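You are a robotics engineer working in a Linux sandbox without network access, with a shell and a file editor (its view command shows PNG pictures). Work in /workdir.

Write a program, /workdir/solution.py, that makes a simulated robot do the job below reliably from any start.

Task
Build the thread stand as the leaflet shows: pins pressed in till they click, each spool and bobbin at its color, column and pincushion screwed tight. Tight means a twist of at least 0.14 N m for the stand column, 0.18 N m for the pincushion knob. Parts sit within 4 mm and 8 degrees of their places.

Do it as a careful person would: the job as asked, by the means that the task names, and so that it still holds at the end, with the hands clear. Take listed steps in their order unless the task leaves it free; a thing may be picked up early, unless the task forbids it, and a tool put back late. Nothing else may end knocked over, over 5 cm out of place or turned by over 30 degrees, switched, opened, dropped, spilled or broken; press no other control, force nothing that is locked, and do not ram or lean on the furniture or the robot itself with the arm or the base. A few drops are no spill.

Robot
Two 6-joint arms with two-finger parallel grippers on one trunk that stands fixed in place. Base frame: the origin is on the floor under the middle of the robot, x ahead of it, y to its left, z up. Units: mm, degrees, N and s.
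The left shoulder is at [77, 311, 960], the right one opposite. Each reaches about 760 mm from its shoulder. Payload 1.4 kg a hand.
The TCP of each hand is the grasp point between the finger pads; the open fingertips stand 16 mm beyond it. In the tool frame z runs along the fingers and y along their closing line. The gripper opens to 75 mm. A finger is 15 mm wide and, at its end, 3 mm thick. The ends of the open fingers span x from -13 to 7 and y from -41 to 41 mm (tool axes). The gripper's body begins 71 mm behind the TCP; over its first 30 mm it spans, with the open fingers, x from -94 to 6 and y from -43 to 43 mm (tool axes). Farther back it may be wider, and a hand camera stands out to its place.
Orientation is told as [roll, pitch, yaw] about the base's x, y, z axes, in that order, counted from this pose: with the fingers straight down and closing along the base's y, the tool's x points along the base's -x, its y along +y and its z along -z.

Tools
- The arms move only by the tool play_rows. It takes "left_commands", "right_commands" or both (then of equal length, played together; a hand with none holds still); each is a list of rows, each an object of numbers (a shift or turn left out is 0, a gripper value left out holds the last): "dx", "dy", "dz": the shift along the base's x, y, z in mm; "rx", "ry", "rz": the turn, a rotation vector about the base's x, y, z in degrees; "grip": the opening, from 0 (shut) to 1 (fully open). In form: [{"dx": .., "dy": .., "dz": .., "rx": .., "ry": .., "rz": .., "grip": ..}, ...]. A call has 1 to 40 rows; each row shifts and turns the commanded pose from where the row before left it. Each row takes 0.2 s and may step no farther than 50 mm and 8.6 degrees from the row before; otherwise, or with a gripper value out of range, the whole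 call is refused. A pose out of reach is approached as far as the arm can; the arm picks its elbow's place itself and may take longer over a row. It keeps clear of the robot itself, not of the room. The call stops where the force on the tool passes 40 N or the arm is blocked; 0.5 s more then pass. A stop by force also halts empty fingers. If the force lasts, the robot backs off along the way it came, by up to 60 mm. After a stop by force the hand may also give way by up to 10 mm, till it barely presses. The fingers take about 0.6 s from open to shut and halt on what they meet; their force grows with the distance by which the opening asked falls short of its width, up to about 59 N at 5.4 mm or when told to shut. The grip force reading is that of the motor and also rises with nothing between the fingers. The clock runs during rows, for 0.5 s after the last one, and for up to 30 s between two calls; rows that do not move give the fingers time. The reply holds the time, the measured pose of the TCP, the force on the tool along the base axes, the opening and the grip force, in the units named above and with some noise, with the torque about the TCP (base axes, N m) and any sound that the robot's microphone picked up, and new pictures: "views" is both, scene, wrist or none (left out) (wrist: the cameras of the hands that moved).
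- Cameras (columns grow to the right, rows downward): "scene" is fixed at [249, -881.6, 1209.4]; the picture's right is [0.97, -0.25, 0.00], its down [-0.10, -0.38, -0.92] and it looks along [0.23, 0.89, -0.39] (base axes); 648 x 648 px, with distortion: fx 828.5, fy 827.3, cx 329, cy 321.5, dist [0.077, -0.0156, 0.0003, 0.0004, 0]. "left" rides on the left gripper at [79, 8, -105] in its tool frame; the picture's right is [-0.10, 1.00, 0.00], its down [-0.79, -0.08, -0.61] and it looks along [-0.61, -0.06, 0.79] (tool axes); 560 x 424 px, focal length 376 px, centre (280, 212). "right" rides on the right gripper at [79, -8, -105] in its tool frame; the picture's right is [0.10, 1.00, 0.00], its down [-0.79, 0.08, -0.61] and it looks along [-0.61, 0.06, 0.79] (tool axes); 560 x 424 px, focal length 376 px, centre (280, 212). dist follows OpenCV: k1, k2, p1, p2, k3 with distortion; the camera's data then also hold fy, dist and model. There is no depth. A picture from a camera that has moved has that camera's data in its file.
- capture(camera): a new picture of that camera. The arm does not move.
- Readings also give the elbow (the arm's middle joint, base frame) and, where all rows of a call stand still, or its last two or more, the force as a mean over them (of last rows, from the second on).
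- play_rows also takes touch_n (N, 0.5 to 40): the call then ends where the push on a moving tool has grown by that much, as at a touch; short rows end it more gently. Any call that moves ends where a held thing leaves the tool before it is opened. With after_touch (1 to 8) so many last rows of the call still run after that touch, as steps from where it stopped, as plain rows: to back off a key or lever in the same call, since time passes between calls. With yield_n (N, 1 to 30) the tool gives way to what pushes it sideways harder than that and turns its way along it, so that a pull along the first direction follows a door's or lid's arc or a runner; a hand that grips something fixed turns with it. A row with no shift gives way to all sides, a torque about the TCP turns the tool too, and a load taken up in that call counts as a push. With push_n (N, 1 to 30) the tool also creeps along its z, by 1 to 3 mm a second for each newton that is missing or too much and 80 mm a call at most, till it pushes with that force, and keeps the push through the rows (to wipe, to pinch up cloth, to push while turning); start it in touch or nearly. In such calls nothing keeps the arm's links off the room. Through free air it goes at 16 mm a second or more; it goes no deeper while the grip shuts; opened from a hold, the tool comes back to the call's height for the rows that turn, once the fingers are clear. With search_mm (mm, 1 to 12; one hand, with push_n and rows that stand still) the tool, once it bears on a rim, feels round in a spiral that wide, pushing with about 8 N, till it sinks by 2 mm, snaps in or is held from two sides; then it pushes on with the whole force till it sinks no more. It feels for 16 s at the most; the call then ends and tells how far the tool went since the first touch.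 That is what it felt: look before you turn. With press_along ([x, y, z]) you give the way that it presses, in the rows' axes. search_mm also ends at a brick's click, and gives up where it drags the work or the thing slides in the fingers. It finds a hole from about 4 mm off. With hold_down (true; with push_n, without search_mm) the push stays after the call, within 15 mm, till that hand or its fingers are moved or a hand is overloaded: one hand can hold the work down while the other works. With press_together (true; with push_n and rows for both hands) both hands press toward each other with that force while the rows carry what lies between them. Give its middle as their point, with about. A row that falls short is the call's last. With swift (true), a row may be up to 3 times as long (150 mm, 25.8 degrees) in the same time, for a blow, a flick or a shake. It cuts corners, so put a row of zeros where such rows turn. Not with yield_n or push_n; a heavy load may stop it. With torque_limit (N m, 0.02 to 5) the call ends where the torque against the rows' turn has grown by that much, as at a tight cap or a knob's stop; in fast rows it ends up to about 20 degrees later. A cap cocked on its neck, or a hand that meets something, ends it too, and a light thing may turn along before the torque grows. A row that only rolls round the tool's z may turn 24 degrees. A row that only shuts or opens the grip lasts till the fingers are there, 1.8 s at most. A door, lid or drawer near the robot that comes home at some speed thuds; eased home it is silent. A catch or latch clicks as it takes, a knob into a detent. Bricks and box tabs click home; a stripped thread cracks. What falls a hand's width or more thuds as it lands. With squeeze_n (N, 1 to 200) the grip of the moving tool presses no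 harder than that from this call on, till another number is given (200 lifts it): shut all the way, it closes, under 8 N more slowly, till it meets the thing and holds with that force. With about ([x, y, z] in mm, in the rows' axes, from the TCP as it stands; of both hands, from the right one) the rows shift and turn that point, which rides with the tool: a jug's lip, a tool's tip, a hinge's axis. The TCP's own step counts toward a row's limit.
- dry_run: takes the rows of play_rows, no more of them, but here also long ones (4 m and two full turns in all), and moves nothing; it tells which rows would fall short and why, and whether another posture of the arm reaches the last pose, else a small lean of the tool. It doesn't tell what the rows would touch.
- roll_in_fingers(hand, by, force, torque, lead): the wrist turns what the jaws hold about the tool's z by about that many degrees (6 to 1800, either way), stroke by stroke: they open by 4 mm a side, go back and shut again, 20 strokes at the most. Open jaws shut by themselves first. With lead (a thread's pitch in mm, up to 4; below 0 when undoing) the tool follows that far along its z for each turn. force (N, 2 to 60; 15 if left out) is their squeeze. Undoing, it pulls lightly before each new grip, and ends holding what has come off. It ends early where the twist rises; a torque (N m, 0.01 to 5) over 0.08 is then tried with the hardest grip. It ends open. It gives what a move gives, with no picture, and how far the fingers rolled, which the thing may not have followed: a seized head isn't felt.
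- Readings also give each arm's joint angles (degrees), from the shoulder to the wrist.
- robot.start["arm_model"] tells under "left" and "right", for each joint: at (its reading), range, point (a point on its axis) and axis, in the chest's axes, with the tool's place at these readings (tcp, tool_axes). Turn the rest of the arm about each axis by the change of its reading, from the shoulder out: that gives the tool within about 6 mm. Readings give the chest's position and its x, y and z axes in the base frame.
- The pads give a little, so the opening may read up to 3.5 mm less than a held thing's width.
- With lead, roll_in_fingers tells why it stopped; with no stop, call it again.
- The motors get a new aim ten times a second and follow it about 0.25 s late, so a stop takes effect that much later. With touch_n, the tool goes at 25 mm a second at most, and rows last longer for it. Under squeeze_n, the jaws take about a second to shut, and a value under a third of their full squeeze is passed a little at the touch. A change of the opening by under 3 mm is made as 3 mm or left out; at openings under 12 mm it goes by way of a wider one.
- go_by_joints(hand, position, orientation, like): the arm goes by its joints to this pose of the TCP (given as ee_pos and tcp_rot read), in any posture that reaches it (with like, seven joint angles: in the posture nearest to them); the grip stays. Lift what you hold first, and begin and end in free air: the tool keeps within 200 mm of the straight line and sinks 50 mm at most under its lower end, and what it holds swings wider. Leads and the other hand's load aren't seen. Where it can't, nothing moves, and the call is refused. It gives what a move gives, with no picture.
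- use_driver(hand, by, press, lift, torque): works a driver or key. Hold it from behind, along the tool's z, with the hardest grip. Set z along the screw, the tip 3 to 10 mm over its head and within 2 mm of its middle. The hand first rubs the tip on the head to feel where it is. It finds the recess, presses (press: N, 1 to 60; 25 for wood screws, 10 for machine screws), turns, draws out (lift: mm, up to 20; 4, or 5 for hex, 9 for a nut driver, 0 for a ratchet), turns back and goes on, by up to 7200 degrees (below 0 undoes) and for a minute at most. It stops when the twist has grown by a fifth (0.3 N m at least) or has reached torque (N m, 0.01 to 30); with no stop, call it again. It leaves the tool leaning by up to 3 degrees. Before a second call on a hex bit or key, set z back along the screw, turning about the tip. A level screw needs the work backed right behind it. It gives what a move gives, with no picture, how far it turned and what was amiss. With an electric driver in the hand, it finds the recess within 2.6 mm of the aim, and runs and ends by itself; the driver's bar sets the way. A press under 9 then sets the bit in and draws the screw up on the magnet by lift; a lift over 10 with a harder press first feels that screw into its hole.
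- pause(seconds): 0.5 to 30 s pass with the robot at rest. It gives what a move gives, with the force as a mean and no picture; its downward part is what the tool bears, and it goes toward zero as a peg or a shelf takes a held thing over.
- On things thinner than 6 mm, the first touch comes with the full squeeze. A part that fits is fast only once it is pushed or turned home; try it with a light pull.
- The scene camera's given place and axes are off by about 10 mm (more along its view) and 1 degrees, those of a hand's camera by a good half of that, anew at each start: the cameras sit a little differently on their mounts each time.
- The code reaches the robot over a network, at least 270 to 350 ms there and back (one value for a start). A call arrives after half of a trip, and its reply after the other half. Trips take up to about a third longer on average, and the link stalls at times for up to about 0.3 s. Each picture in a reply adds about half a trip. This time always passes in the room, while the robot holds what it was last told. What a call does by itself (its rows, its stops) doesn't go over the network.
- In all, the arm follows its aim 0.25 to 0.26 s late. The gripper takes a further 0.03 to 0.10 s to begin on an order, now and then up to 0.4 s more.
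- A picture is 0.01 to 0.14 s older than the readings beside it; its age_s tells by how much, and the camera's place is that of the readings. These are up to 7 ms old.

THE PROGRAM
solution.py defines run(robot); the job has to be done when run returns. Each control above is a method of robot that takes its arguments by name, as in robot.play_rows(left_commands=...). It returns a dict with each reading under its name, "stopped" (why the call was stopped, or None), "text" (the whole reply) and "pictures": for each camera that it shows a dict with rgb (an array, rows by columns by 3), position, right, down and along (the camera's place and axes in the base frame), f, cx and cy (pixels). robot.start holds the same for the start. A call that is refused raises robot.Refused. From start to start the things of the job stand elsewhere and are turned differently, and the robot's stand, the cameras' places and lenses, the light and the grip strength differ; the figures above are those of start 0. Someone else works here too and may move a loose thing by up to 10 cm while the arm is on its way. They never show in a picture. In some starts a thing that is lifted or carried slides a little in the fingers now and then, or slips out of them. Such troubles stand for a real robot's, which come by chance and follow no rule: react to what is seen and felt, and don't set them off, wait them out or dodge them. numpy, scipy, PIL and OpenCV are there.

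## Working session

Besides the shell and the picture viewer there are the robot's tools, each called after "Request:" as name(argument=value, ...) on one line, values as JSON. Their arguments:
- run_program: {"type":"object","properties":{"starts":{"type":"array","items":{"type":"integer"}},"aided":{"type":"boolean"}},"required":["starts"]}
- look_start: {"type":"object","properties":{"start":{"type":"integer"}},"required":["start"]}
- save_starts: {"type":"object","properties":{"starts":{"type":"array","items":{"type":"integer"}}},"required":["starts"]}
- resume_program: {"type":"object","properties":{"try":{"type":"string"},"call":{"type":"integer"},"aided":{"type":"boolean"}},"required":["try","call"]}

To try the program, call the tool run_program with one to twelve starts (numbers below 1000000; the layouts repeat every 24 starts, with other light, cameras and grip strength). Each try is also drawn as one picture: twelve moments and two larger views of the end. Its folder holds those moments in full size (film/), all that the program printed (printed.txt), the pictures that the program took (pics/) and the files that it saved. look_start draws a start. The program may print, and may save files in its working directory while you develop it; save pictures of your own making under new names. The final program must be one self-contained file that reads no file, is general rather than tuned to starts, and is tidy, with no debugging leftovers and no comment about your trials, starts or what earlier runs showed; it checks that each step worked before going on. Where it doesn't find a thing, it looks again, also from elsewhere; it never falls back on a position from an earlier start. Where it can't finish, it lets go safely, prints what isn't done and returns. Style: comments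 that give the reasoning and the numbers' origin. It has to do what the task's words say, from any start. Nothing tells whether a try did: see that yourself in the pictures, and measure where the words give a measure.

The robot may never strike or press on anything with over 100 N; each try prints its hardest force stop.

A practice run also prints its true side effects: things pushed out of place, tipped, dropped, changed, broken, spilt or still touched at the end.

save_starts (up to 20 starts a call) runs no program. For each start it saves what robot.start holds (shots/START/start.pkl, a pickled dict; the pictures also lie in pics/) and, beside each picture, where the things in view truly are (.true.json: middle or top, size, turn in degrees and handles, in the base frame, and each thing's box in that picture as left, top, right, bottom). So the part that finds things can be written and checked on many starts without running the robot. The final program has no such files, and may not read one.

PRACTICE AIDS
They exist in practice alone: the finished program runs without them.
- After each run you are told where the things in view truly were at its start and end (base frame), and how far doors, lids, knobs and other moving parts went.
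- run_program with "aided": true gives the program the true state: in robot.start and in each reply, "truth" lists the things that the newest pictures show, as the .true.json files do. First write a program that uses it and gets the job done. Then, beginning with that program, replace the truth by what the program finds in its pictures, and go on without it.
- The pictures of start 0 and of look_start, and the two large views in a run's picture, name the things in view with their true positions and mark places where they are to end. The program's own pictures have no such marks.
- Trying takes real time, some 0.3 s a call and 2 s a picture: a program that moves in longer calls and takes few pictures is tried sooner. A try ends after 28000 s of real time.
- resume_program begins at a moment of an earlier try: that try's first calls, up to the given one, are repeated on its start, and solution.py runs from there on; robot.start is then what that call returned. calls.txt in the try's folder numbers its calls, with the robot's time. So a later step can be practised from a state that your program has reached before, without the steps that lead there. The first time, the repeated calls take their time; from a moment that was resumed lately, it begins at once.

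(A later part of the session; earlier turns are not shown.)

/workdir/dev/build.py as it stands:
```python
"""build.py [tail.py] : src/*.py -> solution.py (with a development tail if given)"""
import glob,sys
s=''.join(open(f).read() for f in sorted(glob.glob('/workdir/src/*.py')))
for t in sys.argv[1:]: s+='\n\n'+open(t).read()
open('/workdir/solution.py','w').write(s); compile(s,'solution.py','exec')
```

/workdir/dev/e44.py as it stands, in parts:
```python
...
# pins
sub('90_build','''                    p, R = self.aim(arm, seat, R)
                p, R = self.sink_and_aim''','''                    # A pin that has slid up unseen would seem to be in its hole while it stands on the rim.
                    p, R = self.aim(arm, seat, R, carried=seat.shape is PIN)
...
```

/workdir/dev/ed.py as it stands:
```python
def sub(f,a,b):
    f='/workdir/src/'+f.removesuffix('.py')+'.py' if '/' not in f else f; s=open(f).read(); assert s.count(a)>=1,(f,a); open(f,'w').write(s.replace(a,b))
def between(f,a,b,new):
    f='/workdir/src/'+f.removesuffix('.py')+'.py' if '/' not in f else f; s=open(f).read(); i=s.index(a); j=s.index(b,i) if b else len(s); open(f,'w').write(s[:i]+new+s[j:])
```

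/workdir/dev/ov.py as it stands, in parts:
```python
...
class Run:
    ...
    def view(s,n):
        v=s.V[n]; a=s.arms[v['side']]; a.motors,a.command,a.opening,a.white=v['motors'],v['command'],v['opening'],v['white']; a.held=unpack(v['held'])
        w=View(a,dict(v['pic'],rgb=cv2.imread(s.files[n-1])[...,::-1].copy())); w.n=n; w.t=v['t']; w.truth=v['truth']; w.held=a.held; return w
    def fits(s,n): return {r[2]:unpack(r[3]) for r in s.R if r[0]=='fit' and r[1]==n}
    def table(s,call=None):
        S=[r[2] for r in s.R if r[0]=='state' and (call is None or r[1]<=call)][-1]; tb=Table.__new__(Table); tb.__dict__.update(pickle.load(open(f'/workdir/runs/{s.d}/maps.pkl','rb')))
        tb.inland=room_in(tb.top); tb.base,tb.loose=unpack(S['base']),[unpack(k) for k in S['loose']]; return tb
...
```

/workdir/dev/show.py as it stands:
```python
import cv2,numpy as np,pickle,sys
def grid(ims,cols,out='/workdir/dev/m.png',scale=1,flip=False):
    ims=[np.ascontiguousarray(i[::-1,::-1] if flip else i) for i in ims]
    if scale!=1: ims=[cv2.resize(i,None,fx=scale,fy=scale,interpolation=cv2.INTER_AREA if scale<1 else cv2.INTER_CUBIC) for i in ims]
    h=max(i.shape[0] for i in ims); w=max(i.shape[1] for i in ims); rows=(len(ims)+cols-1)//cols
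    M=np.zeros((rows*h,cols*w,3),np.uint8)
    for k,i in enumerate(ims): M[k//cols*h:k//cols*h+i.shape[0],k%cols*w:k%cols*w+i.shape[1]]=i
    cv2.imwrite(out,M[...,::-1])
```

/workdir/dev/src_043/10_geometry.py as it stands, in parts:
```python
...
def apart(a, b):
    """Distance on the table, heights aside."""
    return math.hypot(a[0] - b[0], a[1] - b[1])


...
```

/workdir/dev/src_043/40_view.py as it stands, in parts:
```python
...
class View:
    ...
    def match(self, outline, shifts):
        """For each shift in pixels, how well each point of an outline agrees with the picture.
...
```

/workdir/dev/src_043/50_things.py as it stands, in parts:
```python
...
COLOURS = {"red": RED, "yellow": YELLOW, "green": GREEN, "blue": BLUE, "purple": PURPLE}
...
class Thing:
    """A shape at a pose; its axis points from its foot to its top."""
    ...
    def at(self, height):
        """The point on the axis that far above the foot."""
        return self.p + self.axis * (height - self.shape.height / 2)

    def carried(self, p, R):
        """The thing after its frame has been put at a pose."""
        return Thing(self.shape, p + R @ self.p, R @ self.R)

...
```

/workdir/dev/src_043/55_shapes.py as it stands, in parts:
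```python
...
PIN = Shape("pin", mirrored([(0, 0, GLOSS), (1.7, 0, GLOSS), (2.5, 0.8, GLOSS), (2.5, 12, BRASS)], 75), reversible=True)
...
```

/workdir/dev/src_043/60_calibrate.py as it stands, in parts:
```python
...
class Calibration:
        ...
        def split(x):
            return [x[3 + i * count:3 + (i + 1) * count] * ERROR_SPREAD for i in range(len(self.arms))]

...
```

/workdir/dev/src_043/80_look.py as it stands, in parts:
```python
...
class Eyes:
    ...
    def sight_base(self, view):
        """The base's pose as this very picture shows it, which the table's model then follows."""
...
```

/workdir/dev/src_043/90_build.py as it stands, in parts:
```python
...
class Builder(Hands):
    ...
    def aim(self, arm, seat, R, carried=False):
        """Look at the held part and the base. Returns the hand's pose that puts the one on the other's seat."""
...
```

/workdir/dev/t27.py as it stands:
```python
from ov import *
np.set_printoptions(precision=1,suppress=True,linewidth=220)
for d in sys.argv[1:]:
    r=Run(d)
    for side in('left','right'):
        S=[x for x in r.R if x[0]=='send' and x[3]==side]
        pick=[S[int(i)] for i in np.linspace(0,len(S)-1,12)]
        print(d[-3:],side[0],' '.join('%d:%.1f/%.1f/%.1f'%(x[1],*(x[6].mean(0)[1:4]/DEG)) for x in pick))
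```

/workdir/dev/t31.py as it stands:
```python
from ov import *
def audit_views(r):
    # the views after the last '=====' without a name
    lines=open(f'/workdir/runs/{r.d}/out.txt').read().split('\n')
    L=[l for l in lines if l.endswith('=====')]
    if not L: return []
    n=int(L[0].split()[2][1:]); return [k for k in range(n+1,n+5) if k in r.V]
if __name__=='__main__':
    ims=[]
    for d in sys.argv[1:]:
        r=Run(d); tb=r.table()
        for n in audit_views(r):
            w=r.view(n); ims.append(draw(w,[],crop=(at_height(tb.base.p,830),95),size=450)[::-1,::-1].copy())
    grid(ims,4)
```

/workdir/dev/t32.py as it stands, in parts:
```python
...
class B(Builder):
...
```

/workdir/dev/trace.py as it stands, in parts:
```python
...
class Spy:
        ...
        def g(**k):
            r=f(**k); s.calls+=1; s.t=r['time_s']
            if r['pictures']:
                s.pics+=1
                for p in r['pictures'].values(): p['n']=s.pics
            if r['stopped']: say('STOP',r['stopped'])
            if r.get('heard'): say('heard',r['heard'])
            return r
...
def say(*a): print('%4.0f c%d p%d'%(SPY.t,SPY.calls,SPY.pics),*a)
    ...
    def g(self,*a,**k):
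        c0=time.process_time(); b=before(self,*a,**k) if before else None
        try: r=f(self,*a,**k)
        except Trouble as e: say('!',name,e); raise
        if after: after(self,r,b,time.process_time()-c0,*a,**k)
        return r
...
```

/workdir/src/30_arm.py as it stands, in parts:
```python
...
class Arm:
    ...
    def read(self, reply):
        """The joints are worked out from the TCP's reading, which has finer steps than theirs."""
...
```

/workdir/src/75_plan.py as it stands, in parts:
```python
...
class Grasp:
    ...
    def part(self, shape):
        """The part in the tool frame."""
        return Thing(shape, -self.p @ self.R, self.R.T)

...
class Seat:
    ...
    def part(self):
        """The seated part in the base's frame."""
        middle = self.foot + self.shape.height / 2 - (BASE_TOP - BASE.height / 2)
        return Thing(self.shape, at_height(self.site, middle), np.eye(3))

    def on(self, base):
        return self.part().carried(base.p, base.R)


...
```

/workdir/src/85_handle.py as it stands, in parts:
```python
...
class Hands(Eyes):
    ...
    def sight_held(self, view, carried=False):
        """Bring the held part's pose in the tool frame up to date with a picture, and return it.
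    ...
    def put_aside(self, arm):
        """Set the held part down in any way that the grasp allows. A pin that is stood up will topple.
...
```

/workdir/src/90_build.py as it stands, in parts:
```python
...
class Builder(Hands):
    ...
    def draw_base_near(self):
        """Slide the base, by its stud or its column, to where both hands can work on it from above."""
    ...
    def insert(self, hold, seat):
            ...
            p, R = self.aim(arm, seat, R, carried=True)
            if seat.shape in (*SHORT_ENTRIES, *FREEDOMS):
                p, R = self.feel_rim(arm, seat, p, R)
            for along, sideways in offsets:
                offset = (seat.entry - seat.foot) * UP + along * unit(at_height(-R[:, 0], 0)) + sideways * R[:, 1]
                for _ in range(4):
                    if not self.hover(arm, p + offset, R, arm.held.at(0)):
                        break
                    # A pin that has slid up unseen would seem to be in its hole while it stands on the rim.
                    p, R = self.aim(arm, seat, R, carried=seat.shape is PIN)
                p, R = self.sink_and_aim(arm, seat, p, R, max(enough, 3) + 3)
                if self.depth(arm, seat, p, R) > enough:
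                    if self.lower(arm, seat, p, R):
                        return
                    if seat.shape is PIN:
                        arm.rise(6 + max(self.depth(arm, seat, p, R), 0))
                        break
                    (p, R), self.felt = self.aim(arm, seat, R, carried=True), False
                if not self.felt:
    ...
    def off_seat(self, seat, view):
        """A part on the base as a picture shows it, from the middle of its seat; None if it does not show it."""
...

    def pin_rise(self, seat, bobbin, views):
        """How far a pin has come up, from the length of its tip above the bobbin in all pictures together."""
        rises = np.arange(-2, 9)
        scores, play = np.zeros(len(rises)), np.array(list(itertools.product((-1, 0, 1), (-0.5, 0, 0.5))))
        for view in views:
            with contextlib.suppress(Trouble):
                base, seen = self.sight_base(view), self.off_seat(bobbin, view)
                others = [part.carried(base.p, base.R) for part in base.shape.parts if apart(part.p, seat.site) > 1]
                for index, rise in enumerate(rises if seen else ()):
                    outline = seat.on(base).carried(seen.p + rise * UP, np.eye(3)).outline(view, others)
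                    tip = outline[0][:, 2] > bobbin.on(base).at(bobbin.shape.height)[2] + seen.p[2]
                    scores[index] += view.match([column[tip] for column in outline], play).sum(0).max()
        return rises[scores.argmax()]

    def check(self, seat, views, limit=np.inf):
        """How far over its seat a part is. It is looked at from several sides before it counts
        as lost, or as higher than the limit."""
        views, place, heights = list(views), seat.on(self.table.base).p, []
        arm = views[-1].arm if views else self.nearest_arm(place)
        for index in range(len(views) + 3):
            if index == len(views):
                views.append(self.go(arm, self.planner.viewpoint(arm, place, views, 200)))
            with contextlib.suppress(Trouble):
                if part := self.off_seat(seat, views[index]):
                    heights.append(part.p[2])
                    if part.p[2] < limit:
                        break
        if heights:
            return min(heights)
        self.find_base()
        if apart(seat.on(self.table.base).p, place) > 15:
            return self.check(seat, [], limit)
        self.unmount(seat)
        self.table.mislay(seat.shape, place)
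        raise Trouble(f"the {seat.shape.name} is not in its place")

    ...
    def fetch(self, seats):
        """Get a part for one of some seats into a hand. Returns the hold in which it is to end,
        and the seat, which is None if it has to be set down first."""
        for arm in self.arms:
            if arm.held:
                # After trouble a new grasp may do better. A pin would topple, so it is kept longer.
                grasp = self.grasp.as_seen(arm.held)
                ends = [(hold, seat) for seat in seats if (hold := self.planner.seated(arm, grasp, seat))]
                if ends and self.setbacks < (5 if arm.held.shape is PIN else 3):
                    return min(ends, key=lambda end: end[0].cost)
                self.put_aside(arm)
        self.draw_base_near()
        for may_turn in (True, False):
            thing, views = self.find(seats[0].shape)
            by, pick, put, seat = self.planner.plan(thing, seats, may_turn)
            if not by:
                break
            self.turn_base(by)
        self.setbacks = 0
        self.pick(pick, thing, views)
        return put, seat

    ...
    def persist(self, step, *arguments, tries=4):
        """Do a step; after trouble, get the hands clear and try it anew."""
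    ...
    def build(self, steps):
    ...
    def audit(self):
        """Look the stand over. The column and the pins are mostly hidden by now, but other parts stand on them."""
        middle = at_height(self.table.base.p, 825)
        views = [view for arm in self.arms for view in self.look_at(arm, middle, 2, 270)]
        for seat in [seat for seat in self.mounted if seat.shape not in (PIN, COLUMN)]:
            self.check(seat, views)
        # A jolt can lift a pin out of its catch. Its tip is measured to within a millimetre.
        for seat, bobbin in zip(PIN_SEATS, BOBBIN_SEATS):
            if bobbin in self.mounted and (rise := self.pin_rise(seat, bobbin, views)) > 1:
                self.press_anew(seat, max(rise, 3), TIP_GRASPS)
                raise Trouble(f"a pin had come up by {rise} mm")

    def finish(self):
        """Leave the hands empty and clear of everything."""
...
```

```bash
cd /workdir/dev; head -20 off.py; cat > t33.py <<'EOF'
from ov import *
np.set_printoptions(precision=1,suppress=True,linewidth=200)
class G: pass
for d in sorted(glob.glob('/workdir/runs/043_*')):
    r=Run(d.split('/')[-1]); o=[]
    calls={}
    for l in open(d+'/out.txt'):
        p=l.split()
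        if len(p)>3 and p[2][0]=='p' and p[2][1:].isdigit(): calls.setdefault(int(p[2][1:]),int(p[1][1:]))
    for n,v in r.V.items():
        if not v['held'] or v['held'][0]!='pin' or n not in calls: continue
        w=r.view(n); h=w.held.carried(*w.tool)
        if not 774<h.at(0)[2]<786 or 'base' not in r.fits(n): continue
        b=Hands.__new__(Hands); b.table=r.table(calls[n]); base=r.fits(n)['base']; b.table.base=base
        b.grasp=G(); b.grasp.pad=np.zeros(3); b.grasp.width=5; b.gripped=g=w.held; b.felt=True
        try:
            s=b.sight_held(w,True); o.append('%.2f'%s.support+(' [p%d SLID %s]'%(n,s.p-g.p) if b.gripped is not g else ''))
        except Trouble as e: o.append('[p%d NO]'%n)
    print(r.d[9:],' '.join(o),flush=True)
EOF
time python t33.py
```

```text
"""Offline: exec the sources, fake arms/views from the 009 runs."""
import sys,glob,pickle,time; sys.path.insert(0,'/workdir/dev')
for _f in sorted(glob.glob('/workdir/src/*.py')): exec(compile(open(_f).read(),_f,'exec'))
from show import grid
np.set_printoptions(precision=2,suppress=True,linewidth=200)
def draw(view,things,reach=3,crop=None,size=300,others=()):
    im=np.clip(view.image*210,0,255).astype(np.uint8)
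    if crop is None: k,o=1,np.zeros(2)
    else:
        c=view.project(crop[0]); r=crop[1]*view.f/norm(crop[0]-view.eye); k=size/(2*r); o=c-r
        im=cv2.warpAffine(im,np.array([[1/k,0,o[0]],[0,1/k,o[1]]]),(size,size),flags=cv2.INTER_CUBIC|cv2.WARP_INVERSE_MAP)
    for t in things:
        ol=t.outline(view,others)
        if len(ol[0])==0: continue
        seen,found,n,px=view.edges(ol,reach); uv=view.project(ol[0])
        for a,b,s,f in zip((uv-o)*k,(px-o)*k,seen,found):
            if s: cv2.circle(im,tuple(int(x*16) for x in a),12 if crop else 8,(0,255,0) if f>.5 and norm(a-b)/k<1 else (255,0,0),-1,cv2.LINE_AA,4)
    return im
def load9(s):
    import v as _v
134 0.88 0.87 0.84 0.91 0.86 0.85 0.93 0.94 0.93 0.78 0.76 0.76
149 0.87 [p66 SLID [-1.   0.  -2.3]] 0.60 [p69 SLID [ 4.5 -0.  10. ]] 0.81 0.80 [p132 SLID [-0.6  0.1 -1.4]] 0.72 [p133 SLID [3.8 0.1 8.7]] 0.54 [p144 SLID [ 3.9 -0.   8.7]] 0.53 [p145 SLID [4.1 0.1 9.1]] 0.79
151 0.64 0.66 0.76 0.79 0.64 0.75
160 0.79 [p66 SLID [ 2.6 -0.   6. ]] 0.88 0.90 0.84 0.81 0.70 0.73 0.71 [p113 SLID [2.5 0.1 8.1]] 0.65 [p114 SLID [2.9 0.  9.1]]
161 0.91 0.91 0.73 0.79 0.79
162 0.81 0.83 0.87 0.91 0.78 0.78 0.79 0.78 0.80 0.80
163 0.71 [p66 SLID [3.8 0.1 8.7]] 0.91 0.76 0.78 0.74 0.70 0.74
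164 0.83 0.79 0.74 0.82 0.82 0.83 0.80 0.77 0.74 [p124 SLID [3.1 0.1 6.8]]
165 0.69 0.80 0.88 [p90 SLID [1.9 0.  6.2]] 0.86 [p91 SLID [ 1.9 -0.   6.2]] 0.86 0.80 0.79
172 0.87 0.90 0.81 0.93 0.94 0.65 0.66 0.86 0.85 0.87 0.89 0.86 0.87 0.88 0.88
176 0.63 0.64 0.66 0.65 0.60 [p70 SLID [3.1 0.  7.4]] 0.60 [p71 SLID [3.5 0.1 8.3]] 0.75 0.69 [p93 SLID [ 3.3  0.  10. ]] 0.83 0.75 0.83 0.79 0.82 0.80 0.80
177 0.79 0.79 0.87 0.87 0.83 [p92 SLID [ 2.  -0.1  6.2]] 0.84 0.55 0.69
real	0m30.288s
user	0m27.740s
sys	0m1.824s
```

```bash
cd /workdir/dev; python - <<'EOF'
from ed import *
sub('90_build','''                    # A pin that has slid up unseen would seem to be in its hole while it stands on the rim.
                    p, R = self.aim(arm, seat, R, carried=seat.shape is PIN)
''','''                    p, R = self.aim(arm, seat, R)
''')
EOF
cat > y7.py <<'EOF'
@dev
def run(robot):
    b=Builder(robot); b.persist(b.survey)
    # leave one pin unclicked, as if it had come up
    k=int(robot.start['right_ee_pos'][0]*10)%5; say('colour',k)
    real=Builder.press
    def light(self,arm,foot,depth,most):
        r=real(self,arm,foot,depth,3); arm.clicked=r; return r
    Builder.press=light
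    b.build([[PIN_SEATS[k]]])
    Builder.press=real
    b.build([[SPOOL_SEATS[k]],[BOBBIN_SEATS[k]]])
    b.persist(b.audit)
    b.finish()
EOF
python build.py trace.py y7.py
```

```text
(no output)
```

Request:
run_program(starts=[1,13], aided=true)

```text
start 1: the program ran to its end; ended at 1276 s after 678 calls; force stops 0; side effects: none; picture: runs/045_start1/film.png
truly, at the start (base frame, mm): thread stand base middle [490.0, 71.0, 767.0], turned 91.0 degrees; embroidery spool middle [576.0, 344.0, 780.0], turned -72.0 degrees; bobbin middle [430.0, 290.0, 764.0], turned 90.0 degrees; embroidery spool middle [490.0, 230.0, 780.0], turned 90.0 degrees; bobbin middle [492.0, 309.0, 764.0], turned 75.0 degrees; embroidery spool middle [550.0, 230.0, 780.0], turned 90.0 degrees; bobbin middle [479.0, 457.0, 756.0], turned -75.0 degrees; embroidery spool middle [579.0, 399.0, 780.0], turned 58.0 degrees; bobbin middle [440.0, 383.0, 764.0], turned 170.0 degrees; embroidery spool middle [550.0, 290.0, 780.0], turned 90.0 degrees; bobbin middle [444.0, 242.0, 764.0], turned -64.0 degrees; notions dish middle [375.0, -133.0, 765.0], turned -71.0 degrees; thimble middle [418.0, -293.0, 769.0], turned 155.0 degrees; spool pin middle [514.0, -120.0, 799.0], turned 98.0 degrees; spool pin middle [519.0, -157.0, 799.0], turned 98.0 degrees; spool pin middle [525.0, -194.0, 799.0], turned 98.0 degrees
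truly, at the end (base frame, mm): thread stand base middle [418.0, 38.0, 767.0], turned 93.0 degrees; embroidery spool middle [576.0, 344.0, 780.0], turned -72.0 degrees; bobbin middle [430.0, 290.0, 764.0], turned 90.0 degrees; embroidery spool middle [392.0, -13.0, 794.0], turned 57.0 degrees; bobbin middle [392.0, -14.0, 823.0], turned 44.0 degrees; embroidery spool middle [550.0, 230.0, 780.0], turned 90.0 degrees; bobbin middle [479.0, 457.0, 756.0], turned -75.0 degrees; embroidery spool middle [579.0, 399.0, 780.0], turned 58.0 degrees; bobbin middle [440.0, 383.0, 764.0], turned 170.0 degrees; embroidery spool middle [488.0, 233.0, 780.0], turned 90.0 degrees; bobbin middle [444.0, 242.0, 764.0], turned -64.0 degrees; notions dish middle [375.0, -133.0, 765.0], turned -71.0 degrees; thimble middle [418.0, -293.0, 769.0], turned 155.0 degrees; spool pin middle [392.0, -13.0, 797.0], turned 124.0 degrees; spool pin middle [519.0, -157.0, 799.0], turned 98.0 degrees; spool pin middle [525.0, -194.0, 799.0], turned 98.0 degrees

start 13: the program ran to its end; ended at 1448 s after 732 calls; force stops 0; side effects: none; picture: runs/045_start13/film.png
truly, at the start (base frame, mm): thread stand base middle [439.0, 111.0, 767.0], turned -105.0 degrees; embroidery spool middle [546.0, 390.0, 780.0], turned 64.0 degrees; bobbin middle [425.0, 345.0, 764.0], turned 82.0 degrees; embroidery spool middle [440.0, 293.0, 780.0], turned -155.0 degrees; bobbin middle [492.0, 386.0, 764.0], turned 85.0 degrees; embroidery spool middle [535.0, 269.0, 780.0], turned 82.0 degrees; bobbin middle [424.0, 476.0, 764.0], turned -53.0 degrees; embroidery spool middle [516.0, 438.0, 780.0], turned 147.0 degrees; bobbin middle [414.0, 421.0, 764.0], turned 57.0 degrees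; embroidery spool middle [519.0, 339.0, 780.0], turned -11.0 degrees; bobbin middle [350.0, 287.0, 756.0], turned -170.0 degrees; notions dish middle [368.0, -122.0, 765.0], turned 25.0 degrees; thimble middle [445.0, -231.0, 769.0], turned 169.0 degrees; spool pin middle [482.0, -98.0, 799.0], turned 93.0 degrees; spool pin middle [483.0, -135.0, 799.0], turned 93.0 degrees; spool pin middle [485.0, -172.0, 799.0], turned 93.0 degrees
truly, at the end (base frame, mm): thread stand base middle [373.0, 65.0, 767.0], turned -104.0 degrees; embroidery spool middle [546.0, 390.0, 780.0], turned 64.0 degrees; bobbin middle [425.0, 345.0, 764.0], turned 82.0 degrees; embroidery spool middle [399.0, 117.0, 794.0], turned 177.0 degrees; bobbin middle [401.0, 114.0, 823.0], turned 31.0 degrees; embroidery spool middle [535.0, 269.0, 780.0], turned 82.0 degrees; bobbin middle [424.0, 476.0, 764.0], turned -53.0 degrees; embroidery spool middle [516.0, 438.0, 780.0], turned 147.0 degrees; bobbin middle [414.0, 421.0, 764.0], turned 57.0 degrees; embroidery spool middle [519.0, 339.0, 780.0], turned -11.0 degrees; bobbin middle [350.0, 287.0, 756.0], turned -170.0 degrees; notions dish middle [367.0, -122.0, 765.0], turned 25.0 degrees; thimble middle [444.0, -231.0, 769.0], turned 169.0 degrees; spool pin middle [414.0, 104.0, 803.0], turned 121.0 degrees; spool pin middle [483.0, -135.0, 799.0], turned 93.0 degrees; spool pin middle [485.0, -172.0, 799.0], turned 93.0 degrees
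```

```bash
cd /workdir/runs; for d in 045_start1 045_start13; do echo == $d; grep -v "  base\|refit\|  held" $d/out.txt | cut -c1-150 | awk 'NR>6' | grep -n "=====\|Trouble\|press\|push\|pin rise\|snap\|checked\|route\|inserted\|close\|END\|!" | cut -d: -f2- | head -90; done
```

```text
== 045_start1
 158 c37 p31 ===== pin
 201 c45 p33   close 6.8 57.2
 227 c53 p37 route  right lean24 d0 az21 c0.0 -> right lean24 d0 az40 c0.0 [402.9 -15.4 798. ] t0 SEAT gap 7.0 cpu2
 241 c59 p39   close 3.8 56.7
 275 c79 p44     push 3 deep 8.8 [-0.6 -0.3] [-0.   0.1 -0. ] F [ 0.3 -0.2  7.5]
 276 c80 p44     push 3 deep 8.4 [-0.2  0.1] [ 0.1 -0.1  0. ] F [0.4 0.7 3.9]
 276 c80 p44 press False True 2 F [0.4 0.7 3.9]
 276 c80 p44 inserted pin
 281 c83 p45 checked pin 8.0 looks 0
 281 c83 p45 ===== yellow spool
 294 c86 p47 route  left lean18 d0 az-9 c0.0 -> left lean18 d0 az-43 c0.0 [403.1 -15.8 794.6] t0 SEAT gap 7.0 cpu2
 307 c91 p49   close 25.9 15.2
 530 c233 p79 ! insert the yellow spool does not go into its place
 530 c233 p79 ! advance the yellow spool does not go into its place
Trouble: the yellow spool does not go into its place
 532 c234 p80 ===== yellow spool
 706 c344 p106 inserted yellow spool
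 711 c347 p107 checked yellow spool 0.0 looks 0
 711 c347 p107 ===== yellow bobbin
 720 c349 p109 route  left lean12 d12 az1 c0.0 -> left lean12 d12 az-43 c1.7 [402.6 -15.9 822.9] t0 SEAT gap 7.0 cpu1
 733 c354 p111   close 19.3 16.1
 762 c371 p116 ! bearing_aim the yellow bobbin does not come down where it should
 762 c371 p116 ! insert the yellow bobbin does not come down where it should
 762 c371 p116 ! advance the yellow bobbin does not come down where it should
Trouble: the yellow bobbin does not come down where it should
 764 c372 p117 ===== yellow bobbin
 784 c385 p120 ! bearing_aim the yellow bobbin does not come down where it should
 784 c385 p120 ! insert the yellow bobbin does not come down where it should
 784 c385 p120 ! advance the yellow bobbin does not come down where it should
Trouble: the yellow bobbin does not come down where it should
 786 c386 p121 ===== yellow bobbin
 803 c397 p124 ! bearing_aim the yellow bobbin does not come down where it should
 803 c397 p124 ! insert the yellow bobbin does not come down where it should
 803 c397 p124 ! advance the yellow bobbin does not come down where it should
Trouble: the yellow bobbin does not come down where it should
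 806 c398 p125 ===== yellow bobbin
 828 c408 p129 route  left lean12 d12 az-23 c0.1 -> left lean12 d12 az-43 c1.7 [402.2 -16.3 822.9] t0 SEAT gap 7.0 cpu1
 840 c413 p131   close 19.3 13.9
1056 c560 p160 ! insert the yellow bobbin does not go into its place
1056 c560 p160 ! advance the yellow bobbin does not go into its place
Trouble: the yellow bobbin does not go into its place
1058 c561 p161 ===== yellow bobbin
1195 c650 p183 inserted yellow bobbin
1200 c653 p184 checked yellow bobbin -1.1 looks 0
1200 c653 p184 =====
1219 c658 p188 checked yellow spool -1.3 looks 0
1219 c658 p188 checked yellow bobbin -1.4 looks 0
1219 c658 p188 pin rise 4 cpu1
1228 c662 p189   close 3.3 57.5
1230 c663 p189     push 3 deep 8.4 [0.  0.1] [ 0.  -0.1  0.1] F [ 0.9  0.5 11. ]
1231 c664 p189     push 6 deep 8.1 [ 0.6 -0.5] [-0.1 -0.2  0.1] F [ 0.6  0.4 11.7]
1232 c665 p189 heard snap
1232 c665 p189     push 9 deep 11.9 [ 0.8 -0.8] [-0.3 -0.4  0.1] F [-0.2  0.3 13.1]
1234 c666 p189     push 12 deep 10.3 [ 1.2 -0.3] [-0.1 -0.4  0.2] F [1.1 0.9 6.4]
1234 c666 p189 press True True 4 F [1.1 0.9 6.4]
1238 c669 p190 pressed anew True
1238 c669 p190 ! audit a pin had come up by 4 mm
Trouble: a pin had come up by 4 mm
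1238 c669 p190 =====
1266 c675 p194 checked yellow spool -0.3 looks 0
1266 c675 p194 checked yellow bobbin 0.2 looks 0
1266 c675 p194 pin rise -1 cpu1
1276 c678 p194 END real 1651 cpu 119
== 045_start13
 168 c38 p31 ===== pin
 211 c44 p33   close 6.8 54.9
 235 c52 p37 route  right lean24 d0 az14 c0.0 -> right lean24 d0 az50 c0.4 [404.  108.4 798. ] t0 SEAT gap 7.0 cpu2
 249 c58 p39   close 3.8 55.3
 299 c89 p45     push 3 deep 8.8 [ 0.  -0.9] [-0.1  0.2 -0.1] F [1.2 0.6 4.8]
 300 c90 p45     push 3 deep 8.3 [ 0.7 -0.8] [ 0.1  0.1 -0.1] F [ 0.2 -0.7  2. ]
 300 c90 p45 press False True 2 F [ 0.2 -0.7  2. ]
 300 c90 p45 inserted pin
 305 c93 p46 checked pin 6.0 looks 0
 310 c96 p47 ===== yellow spool
 324 c99 p49 route  left lean18 d0 az-1 c0.0 -> left lean18 d0 az-29 c0.0 [404.8 106.9 794.6] t0 SEAT gap 7.0 cpu2
 338 c104 p51   close 26.0 15.0
 367 c122 p55 ! bearing_aim the yellow spool does not come down where it should
 367 c122 p55 ! insert the yellow spool does not come down where it should
 367 c122 p55 ! advance the yellow spool does not come down where it should
Trouble: the yellow spool does not come down where it should
 369 c123 p56 ===== yellow spool
 556 c239 p86 ! insert the yellow spool does not go into its place
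 556 c239 p86 ! advance the yellow spool does not go into its place
Trouble: the yellow spool does not go into its place
 558 c240 p87 ===== yellow spool
 718 c337 p111 ! insert the yellow spool does not go into its place
 718 c337 p111 ! advance the yellow spool does not go into its place
Trouble: the yellow spool does not go into its place
 720 c338 p112 ===== yellow spool
 744 c348 p116 route  left lean18 d0 az38 c0.0 -> left lean18 d0 az-29 c0.0 [404.8 109.4 794.6] t0 SEAT gap 7.0 cpu2
 758 c353 p118   close 26.0 15.2
 963 c479 p152 ! insert the yellow spool does not go into its place
 963 c479 p152 ! advance the yellow spool does not go into its place
Trouble: the yellow spool does not go into its place
 965 c480 p153 ===== yellow spool
1059 c538 p167 inserted yellow spool
1069 c542 p169 checked yellow spool 0.3 looks 1
1069 c542 p169 ===== yellow bobbin
1080 c544 p171 route  left lean18 d12 az24 c0.2 -> left lean18 d12 az-29 c1.6 [391.7 117.3 822.9] t0 SEAT gap 7.0 cpu1
1093 c549 p173   close 19.2 14.8
1099 c551 p175 ! insert the base is not where it was
1099 c551 p175 ! advance the base is not where it was
Trouble: the base is not where it was
1099 c551 p175 ===== yellow bobbin
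1116 c559 p178 ! bearing_aim the yellow bobbin does not come down where it should
1116 c559 p178 ! insert the yellow bobbin does not come down where it should
1116 c559 p178 ! advance the yellow bobbin does not come down where it should
Trouble: the yellow bobbin does not come down where it should
1120 c560 p179 ===== yellow bobbin
1136 c568 p182 ! bearing_aim the yellow bobbin does not come down where it should
1136 c568 p182 ! insert the yellow bobbin does not come down where it should
1136 c568 p182 ! advance the yellow bobbin does not come down where it should
Trouble: the yellow bobbin does not come down where it should
1140 c569 p183 ===== yellow bobbin
1162 c580 p187 route  left lean12 d12 az-17 c0.0 -> left lean12 d12 az-29 c1.6 [405.  108.8 822.9] t0 SEAT gap 7.0 cpu1
1174 c585 p189   close 19.5 14.7
1196 c598 p193 ! bearing_aim the yellow bobbin does not come down where it should
1196 c598 p193 ! insert the yellow bobbin does not come down where it should
1196 c598 p193 ! advance the yellow bobbin does not come down where it should
Trouble: the yellow bobbin does not come down where it should
1199 c599 p194 ===== yellow bobbin
1214 c608 p197 ! bearing_aim the yellow bobbin does not come down where it should
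1214 c608 p197 ! insert the yellow bobbin does not come down where it should
1214 c608 p197 ! advance the yellow bobbin does not come down where it should
Trouble: the yellow bobbin does not come down where it should
1216 c609 p198 ===== yellow bobbin
1229 c616 p201 ! bearing_aim the yellow bobbin does not come down where it should
1229 c616 p201 ! insert the yellow bobbin does not come down where it should
1229 c616 p201 ! advance the yellow bobbin does not come down where it should
Trouble: the yellow bobbin does not come down where it should
1231 c617 p202 ===== yellow bobbin
1254 c628 p206 route  left lean12 d12 az-17 c0.0 -> left lean12 d12 az-29 c1.6 [403.8 108.1 822.9] t0 SEAT gap 7.0 cpu1
1269 c634 p208   close 19.2 14.9
1289 c646 p212 ! bearing_aim the yellow bobbin does not come down where it should
1289 c646 p212 ! insert the yellow bobbin does not come down where it should
1289 c646 p212 ! advance the yellow bobbin does not come down where it should
Trouble: the yellow bobbin does not come down where it should
1291 c647 p213 ===== yellow bobbin
1308 c657 p216 ! bearing_aim the yellow bobbin does not come down where it should
1308 c657 p216 ! insert the yellow bobbin does not come down where it should
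1308 c657 p216 ! advance the yellow bobbin does not come down where it should
Trouble: the yellow bobbin does not come down where it should
1310 c658 p217 ===== yellow bobbin
1336 c675 p221 ! bearing_aim the yellow bobbin does not come down where it should
1336 c675 p221 ! insert the yellow bobbin does not come down where it should
1336 c675 p221 ! advance the yellow bobbin does not come down where it should
Trouble: the yellow bobbin does not come down where it should
1339 c676 p222 ===== yellow bobbin
1360 c686 p226 route  left lean12 d12 az-18 c0.1 -> left lean12 d12 az-29 c1.6 [405.5 107.9 822.9] t0 SEAT gap 7.0 cpu1
1373 c691 p228   close 19.2 14.0
1426 c725 p237 inserted yellow bobbin
1448 c732 p242 ! check the yellow bobbin is not in its place
1448 c732 p242 ! advance the yellow bobbin is not in its place
Trouble: the yellow bobbin is not in its place
```

```bash
ps aux --sort=-%cpu | head -5 | cut -c1-160; cd /workdir/runs; tail -n1 043_*/out.txt 045*/out.txt | grep END; cd ../dev; python t27.py 045_start1 045_start13; tail -12 ../runs/045_start13/out.txt | cut -c1-150
```

```text
USER       PID %CPU %MEM    VSZ   RSS TTY      STAT START   TIME COMMAND
root     12689  0.7  0.0      0     0 ?        I    Dec30   1:36 [kdamond.0]
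root         1  0.4  0.3  69028 15640 ?        S<Ll Dec30   6:44 /process_api --firecracker-init --addr 0.0.0.0:2024 --max-ws-buffer-size 32768 --block-local-co
root     15829  0.0  0.0      0     0 ?        I    02:51   0:00 [kworker/1:1-virtio_vsock]
2495 c1134 p310 END real 5879 cpu 252
2912 c873 p494 END real 2984 cpu 479
2560 c1149 p316 END real 6176 cpu 242
2488 c1146 p314 END real 6086 cpu 226
2268 c1030 p298 END real 5455 cpu 240
2223 c969 p287 END real 5266 cpu 225
2392 c1129 p291 END real 5323 cpu 217
2534 c1123 p320 END real 5763 cpu 254
2257 c1000 p295 END real 5296 cpu 220
2309 c1039 p312 END real 5196 cpu 240
1728 c775 p244 END real 3091 cpu 191
2514 c1103 p314 END real 5768 cpu 259
1276 c678 p194 END real 1651 cpu 119
1448 c732 p242 END real 1769 cpu 157
rt1 l 1:-0.2/-0.2/0.0 113:-0.1/-0.1/-0.1 167:-0.1/-0.1/-0.1 221:-0.1/-0.1/-0.1 275:-0.3/-0.0/-0.2 329:-0.3/-0.0/-0.2 385:-0.4/0.1/-0.2 442:-0.2/-0.1/-0.1 496:-0.2/-0.1/-0.1 550:-0.2/-0.1/-0.1 604:-0.4/-0.1/0.0 673:-0.4/-0.0/-0.2
rt1 r 13:-0.2/-0.2/0.0 18:-0.0/-0.2/-0.0 31:0.1/-0.2/-0.1 36:0.2/-0.3/0.0 56:-0.0/-0.3/0.0 63:-0.1/-0.3/-0.0 68:-0.1/-0.3/-0.0 74:-0.1/-0.3/-0.0 80:-0.1/-0.3/-0.0 658:-0.1/-0.2/-0.1 666:-0.1/-0.1/-0.1 678:-0.1/-0.1/-0.2
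t13 l 1:-0.2/-0.2/0.0 133:-0.2/-0.1/-0.1 191:-0.2/-0.1/-0.1 249:-0.2/-0.1/-0.2 308:-0.2/-0.1/-0.2 369:-0.2/-0.3/0.1 427:-0.2/-0.3/0.1 485:-0.2/-0.3/0.0 546:-0.1/-0.1/-0.0 608:-0.2/-0.2/0.0 669:-0.3/-0.1/-0.1 732:-0.2/-0.1/-0.1
t13 r 2:-0.2/-0.2/0.0 18:-0.0/-0.2/0.0 31:0.0/-0.1/-0.0 36:-0.1/-0.1/0.0 54:0.0/-0.2/0.0 61:0.1/-0.2/-0.0 66:0.1/-0.2/-0.0 72:0.1/-0.2/-0.0 78:0.1/-0.2/-0.0 83:0.1/-0.2/-0.0 89:0.1/-0.2/-0.0 97:-0.0/-0.1/-0.1
    try: f(SPY)
         ~^^^^^
  File "solution.py", line 2801, in run
    b.build([[SPOOL_SEATS[k]],[BOBBIN_SEATS[k]]])
    ~~~~~~~^^^^^^^^^^^^^^^^^^^^^^^^^^^^^^^^^^^^^^
  File "solution.py", line 2622, in build
    self.persist(self.advance, free, tries=10)
    ~~~~~~~~~~~~^^^^^^^^^^^^^^^^^^^^^^^^^^^^^^
  File "solution.py", line 2615, in persist
    raise Trouble("too much went wrong")
<run_path>.Trouble: too much went wrong
1448 c732 p242 END real 1769 cpu 157
```

```bash
cd /workdir/dev; python - <<'EOF'
from ed import *
between('90_build','''    def pin_rise(self''','''    def check(self''','''    def pin_rise(self, seat, sleeve, views):
        """How far a pin has come up, from the length of its tip above a spool or bobbin in all pictures together."""
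        rises = np.arange(-2, 9)
        # Pixels by which the tip may be off, mainly to the sides, since it has play in the bore.
        scores, play = np.zeros(len(rises)), np.array(list(itertools.product(range(-2, 3), (-0.5, 0, 0.5))))
        for view in views:
            with contextlib.suppress(Trouble):
                base, seen = self.sight_base(view), self.off_seat(sleeve, view)
                others = [part.carried(base.p, base.R) for part in base.shape.parts if apart(part.p, seat.site) > 1]
                for index, rise in enumerate(rises if seen else ()):
                    top = sleeve.on(base).p + seen.at(seen.shape.height)
                    pin = Thing(PIN, top + (seat.foot + rise + PIN.height / 2 - sleeve.foot - seen.shape.height) * seen.axis, seen.R)
                    outline = pin.outline(view, others)
                    tip = outline[0][:, 2] > top[2]
                    scores[index] += view.match([column[tip] for column in outline], play).sum(0).max()
        return rises[scores.argmax()]

''')
sub('90_build','''        for seat, bobbin in zip(PIN_SEATS, BOBBIN_SEATS):
            if bobbin in self.mounted and (rise := self.pin_rise(seat, bobbin, views)) > 1:
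''','''        for seat, spool, bobbin in zip(PIN_SEATS, SPOOL_SEATS, BOBBIN_SEATS):
            sleeve = bobbin if bobbin in self.mounted else spool
            if sleeve in self.mounted and (rise := self.pin_rise(seat, sleeve, views)) > 1:
''')
sub('90_build','''                self.put_aside(arm)
        self.draw_base_near()
''','''                self.put_aside(arm)
                if self.setbacks >= 3:
                    # The fault may lie with what the part is to go onto.
                    self.audit()
        self.draw_base_near()
''')
EOF
cat > t34.py <<'EOF'
from t32 import *
import re
mode=sys.argv[1]
for d in sys.argv[2:]:
    r=Run(d); L=open(f'/workdir/runs/{r.d}/out.txt').read()
    if mode=='b':
        b=B(r.table()); V=[r.view(n) for n in audit_views(r)]
        for w in V: w.arm.held=None
        print(d,[int(b.pin_rise(s,x,V)) for s,x in zip(PIN_SEATS,BOBBIN_SEATS)],flush=True)
    else:
        o=[]
        for m in re.finditer(r' c(\d+) p(\d+) checked (\w+) spool \S+ looks \d\n.* c(\d+) p\d+ ===== ',L):
            k=list(COLOURS).index(m.group(3)); b=B(r.table(int(m.group(4)))); w=r.view(int(m.group(2))); w.arm.held=None
            o.append(int(b.pin_rise(PIN_SEATS[k],SPOOL_SEATS[k],[w])))
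        print(d,o,flush=True)
EOF
(python t34.py b 040_start147 043_start177 040_start135 043_start160 043_start164 040_start133 043_start162 > /tmp/a.txt 2>&1 &); python t34.py s 045_start1 045_start13 040_start149 043_start177 043_start160 043_start164 043_start162 043_start163; sleep 45; cat /tmp/a.txt
```

```text
045_start1 [3]
045_start13 [1]
040_start149 [0, 4, -1, 0, -1]
043_start177 [-2, -1, -2, -2, -1]
043_start160 [-1, 8, -2, 0, -2]
043_start164 [0, -1, -1, 2, -2]
043_start162 [-1, -1, 0, -1, -1]
043_start163 [-1, -2, -1, -2, -1]
040_start147 [-1, 5, -1, -1, -1]
043_start177 [-1, 0, 2, -1, -1]
040_start135 [-1, 1, 0, -2, -1]
```

```bash
cd /workdir/dev; cat /tmp/a.txt; cat lint.py; python build.py; python lint.py; awk 'length>120' ../solution.py | wc -l; cat ../src/60_calibrate.py
```

```text
040_start147 [-1, 5, -1, -1, -1]
043_start177 [-1, 0, 2, -1, -1]
040_start135 [-1, 1, 0, -2, -1]
"""undefined / unused names in solution.py"""
import ast,builtins,symtable,re,sys
s=open('/workdir/solution.py').read(); top=symtable.symtable(s,'s','exec'); G={x.get_name() for x in top.get_symbols() if x.is_assigned() or x.is_imported() or x.is_namespace()}|set(dir(builtins))
def walk(t):
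    for x in t.get_symbols():
        if x.is_global() and x.is_referenced() and x.get_name() not in G: print('undefined',x.get_name(),'in',t.get_name())
    for c in t.get_children(): walk(c)
walk(top); T=ast.parse(s); defs={n.name for n in ast.walk(T) if isinstance(n,(ast.FunctionDef,ast.ClassDef))}|{n.attr for n in ast.walk(T) if isinstance(n,ast.Attribute) and isinstance(n.ctx,ast.Store)}
for n in ast.walk(T):
    if isinstance(n,ast.Attribute) and isinstance(n.value,ast.Name) and n.value.id in('self','arm','table','view','builder','hold','seat','grasp') and n.attr not in defs and not n.attr.startswith('__'): print('attr?',n.value.id,n.attr)
core=s[:s.find('import sys,pickle')]
for name in sorted((defs|G)-set(dir(builtins))):
    if len(re.findall(r'\b'+name+r'\b',core))==1 and name!='run': print('once',name)
9


# ---------------------------------------------------------------------------
# Calibration: the base is the target, since it is flat, level and well marked.
# ---------------------------------------------------------------------------

# The part of the table that is searched, as a map with cells of 3 mm.
CELL, MAP_CORNER, MAP_SIZE = 3.0, np.array([220.0, -720.0]), (190, 480)


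def from_above(view, z):
    """A picture's labels laid onto the level at height z (rows along y, columns along x)."""
    camera = np.array([[view.f, 0, view.centre[0]], [0, view.f, view.centre[1]], [0, 0, 1]])
    level = np.array([[CELL, 0, 0], [0, CELL, 0], at_height(MAP_CORNER, z) - view.eye]).T
    homography = camera @ view.axes.T @ level
    labels = cv2.warpPerspective(view.labels, homography, MAP_SIZE, borderValue=HIDDEN,
                                 flags=cv2.INTER_NEAREST | cv2.WARP_INVERSE_MAP)
    depth = homography[2]
    behind = np.add.outer(np.arange(MAP_SIZE[1]) * depth[1], np.arange(MAP_SIZE[0]) * depth[0]) + depth[2] < 20
    labels[behind] = HIDDEN
    return labels


def spot_base(view):
    """The base's rough pose in one picture: where the discs' colours best match their ring."""
    labels = from_above(view, BASE_TOP)
    labels[labels & HIDDEN > 0] = 0
    maps = {name: np.pad(cv2.blur((labels & bit > 0).astype(np.float32), (11, 11)), 30)
            for name, bit in COLOURS.items()}
    wood = cv2.blur((labels & WOOD > 0).astype(np.float32), (25, 25))
    best = (0, None, None)
    for yaw in np.arange(36) * 10 * DEG:
        score = wood.copy()
        for name, colour in maps.items():
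            x, y = 30 + np.round(rot_z(yaw) @ SITES[name] / CELL).astype(int)[:2]
            score += np.sqrt(np.maximum(colour[y:y + MAP_SIZE[1], x:x + MAP_SIZE[0]], 0))
        _, top, _, cell = cv2.minMaxLoc(score)
        if top > best[0]:
            best = (top, cell, yaw)
    if best[0] < 2.8:
        return None
    return Thing(BASE, at_height(MAP_CORNER + CELL * np.array(best[1]), BASE_TOP - BASE.height / 2), rot_z(best[2]))


def finger_apexes(views):
    """The pixels of the open fingers' apexes. Only the fingers are dark in all pictures."""
    brightest = cv2.GaussianBlur(np.max([view.image.mean(2) for view in views], axis=0), (0, 0), 0.6)
    p, R = views[0].tool
    apexes = []
    for side in (-1, 1):
        u, v = views[0].project(p + R @ ((FINGER_APEX + [0, views[0].opening / 2, 0]) * [1, side, 1])).astype(int)
        window = cv2.resize(brightest[v - 60:v + 90, u - 70:u + 70], None, fx=4, fy=4)
        dark = window < (np.percentile(window, 5) + np.percentile(window, 70)) / 2
        _, blobs, sizes, _ = cv2.connectedComponentsWithStats(dark.astype(np.uint8))
        finger = blobs == 1 + sizes[1:, cv2.CC_STAT_AREA].argmax()
        # The apex is the first row that is 2 pixels wide; its middle is read 3 pixels on.
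        row = np.argmax(finger.sum(1) >= 8)
        column = np.flatnonzero(finger[row + 12]).mean()
        apexes.append((np.array([column, row]) + 0.5) / 4 - 0.5 + [u - 70, v - 60])
    return np.array(apexes)


class Calibration:
    """Sightings of the base from many postures, and the errors of the arms that explain them."""

    def __init__(self, arms):
        self.arms, self.apexes, self.sightings, self.base = arms, {}, [], None

    def add_fingers(self, views):
        self.apexes[views[0].arm] = (views[0], finger_apexes(views))

    def add(self, view):
        """Measure the base's full pose before the camera; False if too little of it shows."""
        rough = spot_base(view)
        if rough is None:
            return False
        base = fit(rough, [view], (30, 30, 40), (8, 8, 10), reaches=(14, 10, 6, 3, 2, 2))
        if base.support < 0.6 or base.evidence < 120:
            return False
        self.sightings.append((view, (base.p - view.eye) @ view.axes, view.axes.T @ base.R))
        if self.base is None:
            self.base = base
        return True

    def misses(self, arm, errors, place):
        """What is left unexplained of one arm's sightings, in units of their noise."""
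        p, R = at_height(place, BASE_TOP - BASE.height / 2), rot_z(place[2])
        misses = [(errors - ERROR_MEAN) / ERROR_SPREAD]
        for view, seen_at, seen_as in self.sightings:
            if view.arm is arm:
                eye, axes = view.camera(errors)[1]
                misses += [((p - eye) @ axes - seen_at) / 0.35, turn_of(axes @ seen_as @ R.T) / (0.15 * DEG)]
        if arm in self.apexes:
            view, pixels = self.apexes[arm]
            shift, axes = arm.lens(errors)
            for side, pixel in zip((-1, 1), pixels):
                local = ((FINGER_APEX + [0, view.opening / 2, 0]) * [1, side, 1] - shift) @ axes
                misses.append((local[:2] / local[2] * view.f + view.centre - pixel) / 0.4)
        return np.concatenate(misses)

    def solve(self):
        """Fit both arms' errors and the base's place; returns the typical miss in noise units."""
        count = len(ERROR_MEAN)

        def split(x):
            return [x[3 + i * count:3 + (i + 1) * count] * ERROR_SPREAD for i in range(len(self.arms))]

        def all_misses(x):
            return np.concatenate([self.misses(arm, e, x[:3]) for arm, e in zip(self.arms, split(x))])

        place = np.zeros(3) if self.base is None else [*self.base.p[:2], math.atan2(*self.base.R[1::-1, 0])]
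        x = np.r_[place, np.concatenate([arm.errors / ERROR_SPREAD for arm in self.arms])]
        # A plain fit comes near; a robust one then sets aside a sighting that went wrong.
        for loss in ("linear", "cauchy"):
            x = least_squares(all_misses, x, loss=loss, f_scale=3, x_scale="jac", max_nfev=8).x
        for arm, errors in zip(self.arms, split(x)):
            arm.errors = errors
        if self.base is not None:
            self.base = Thing(BASE, at_height(x, BASE_TOP - BASE.height / 2), rot_z(x[2]))
        return float(np.sqrt(np.mean(all_misses(x) ** 2)))
```

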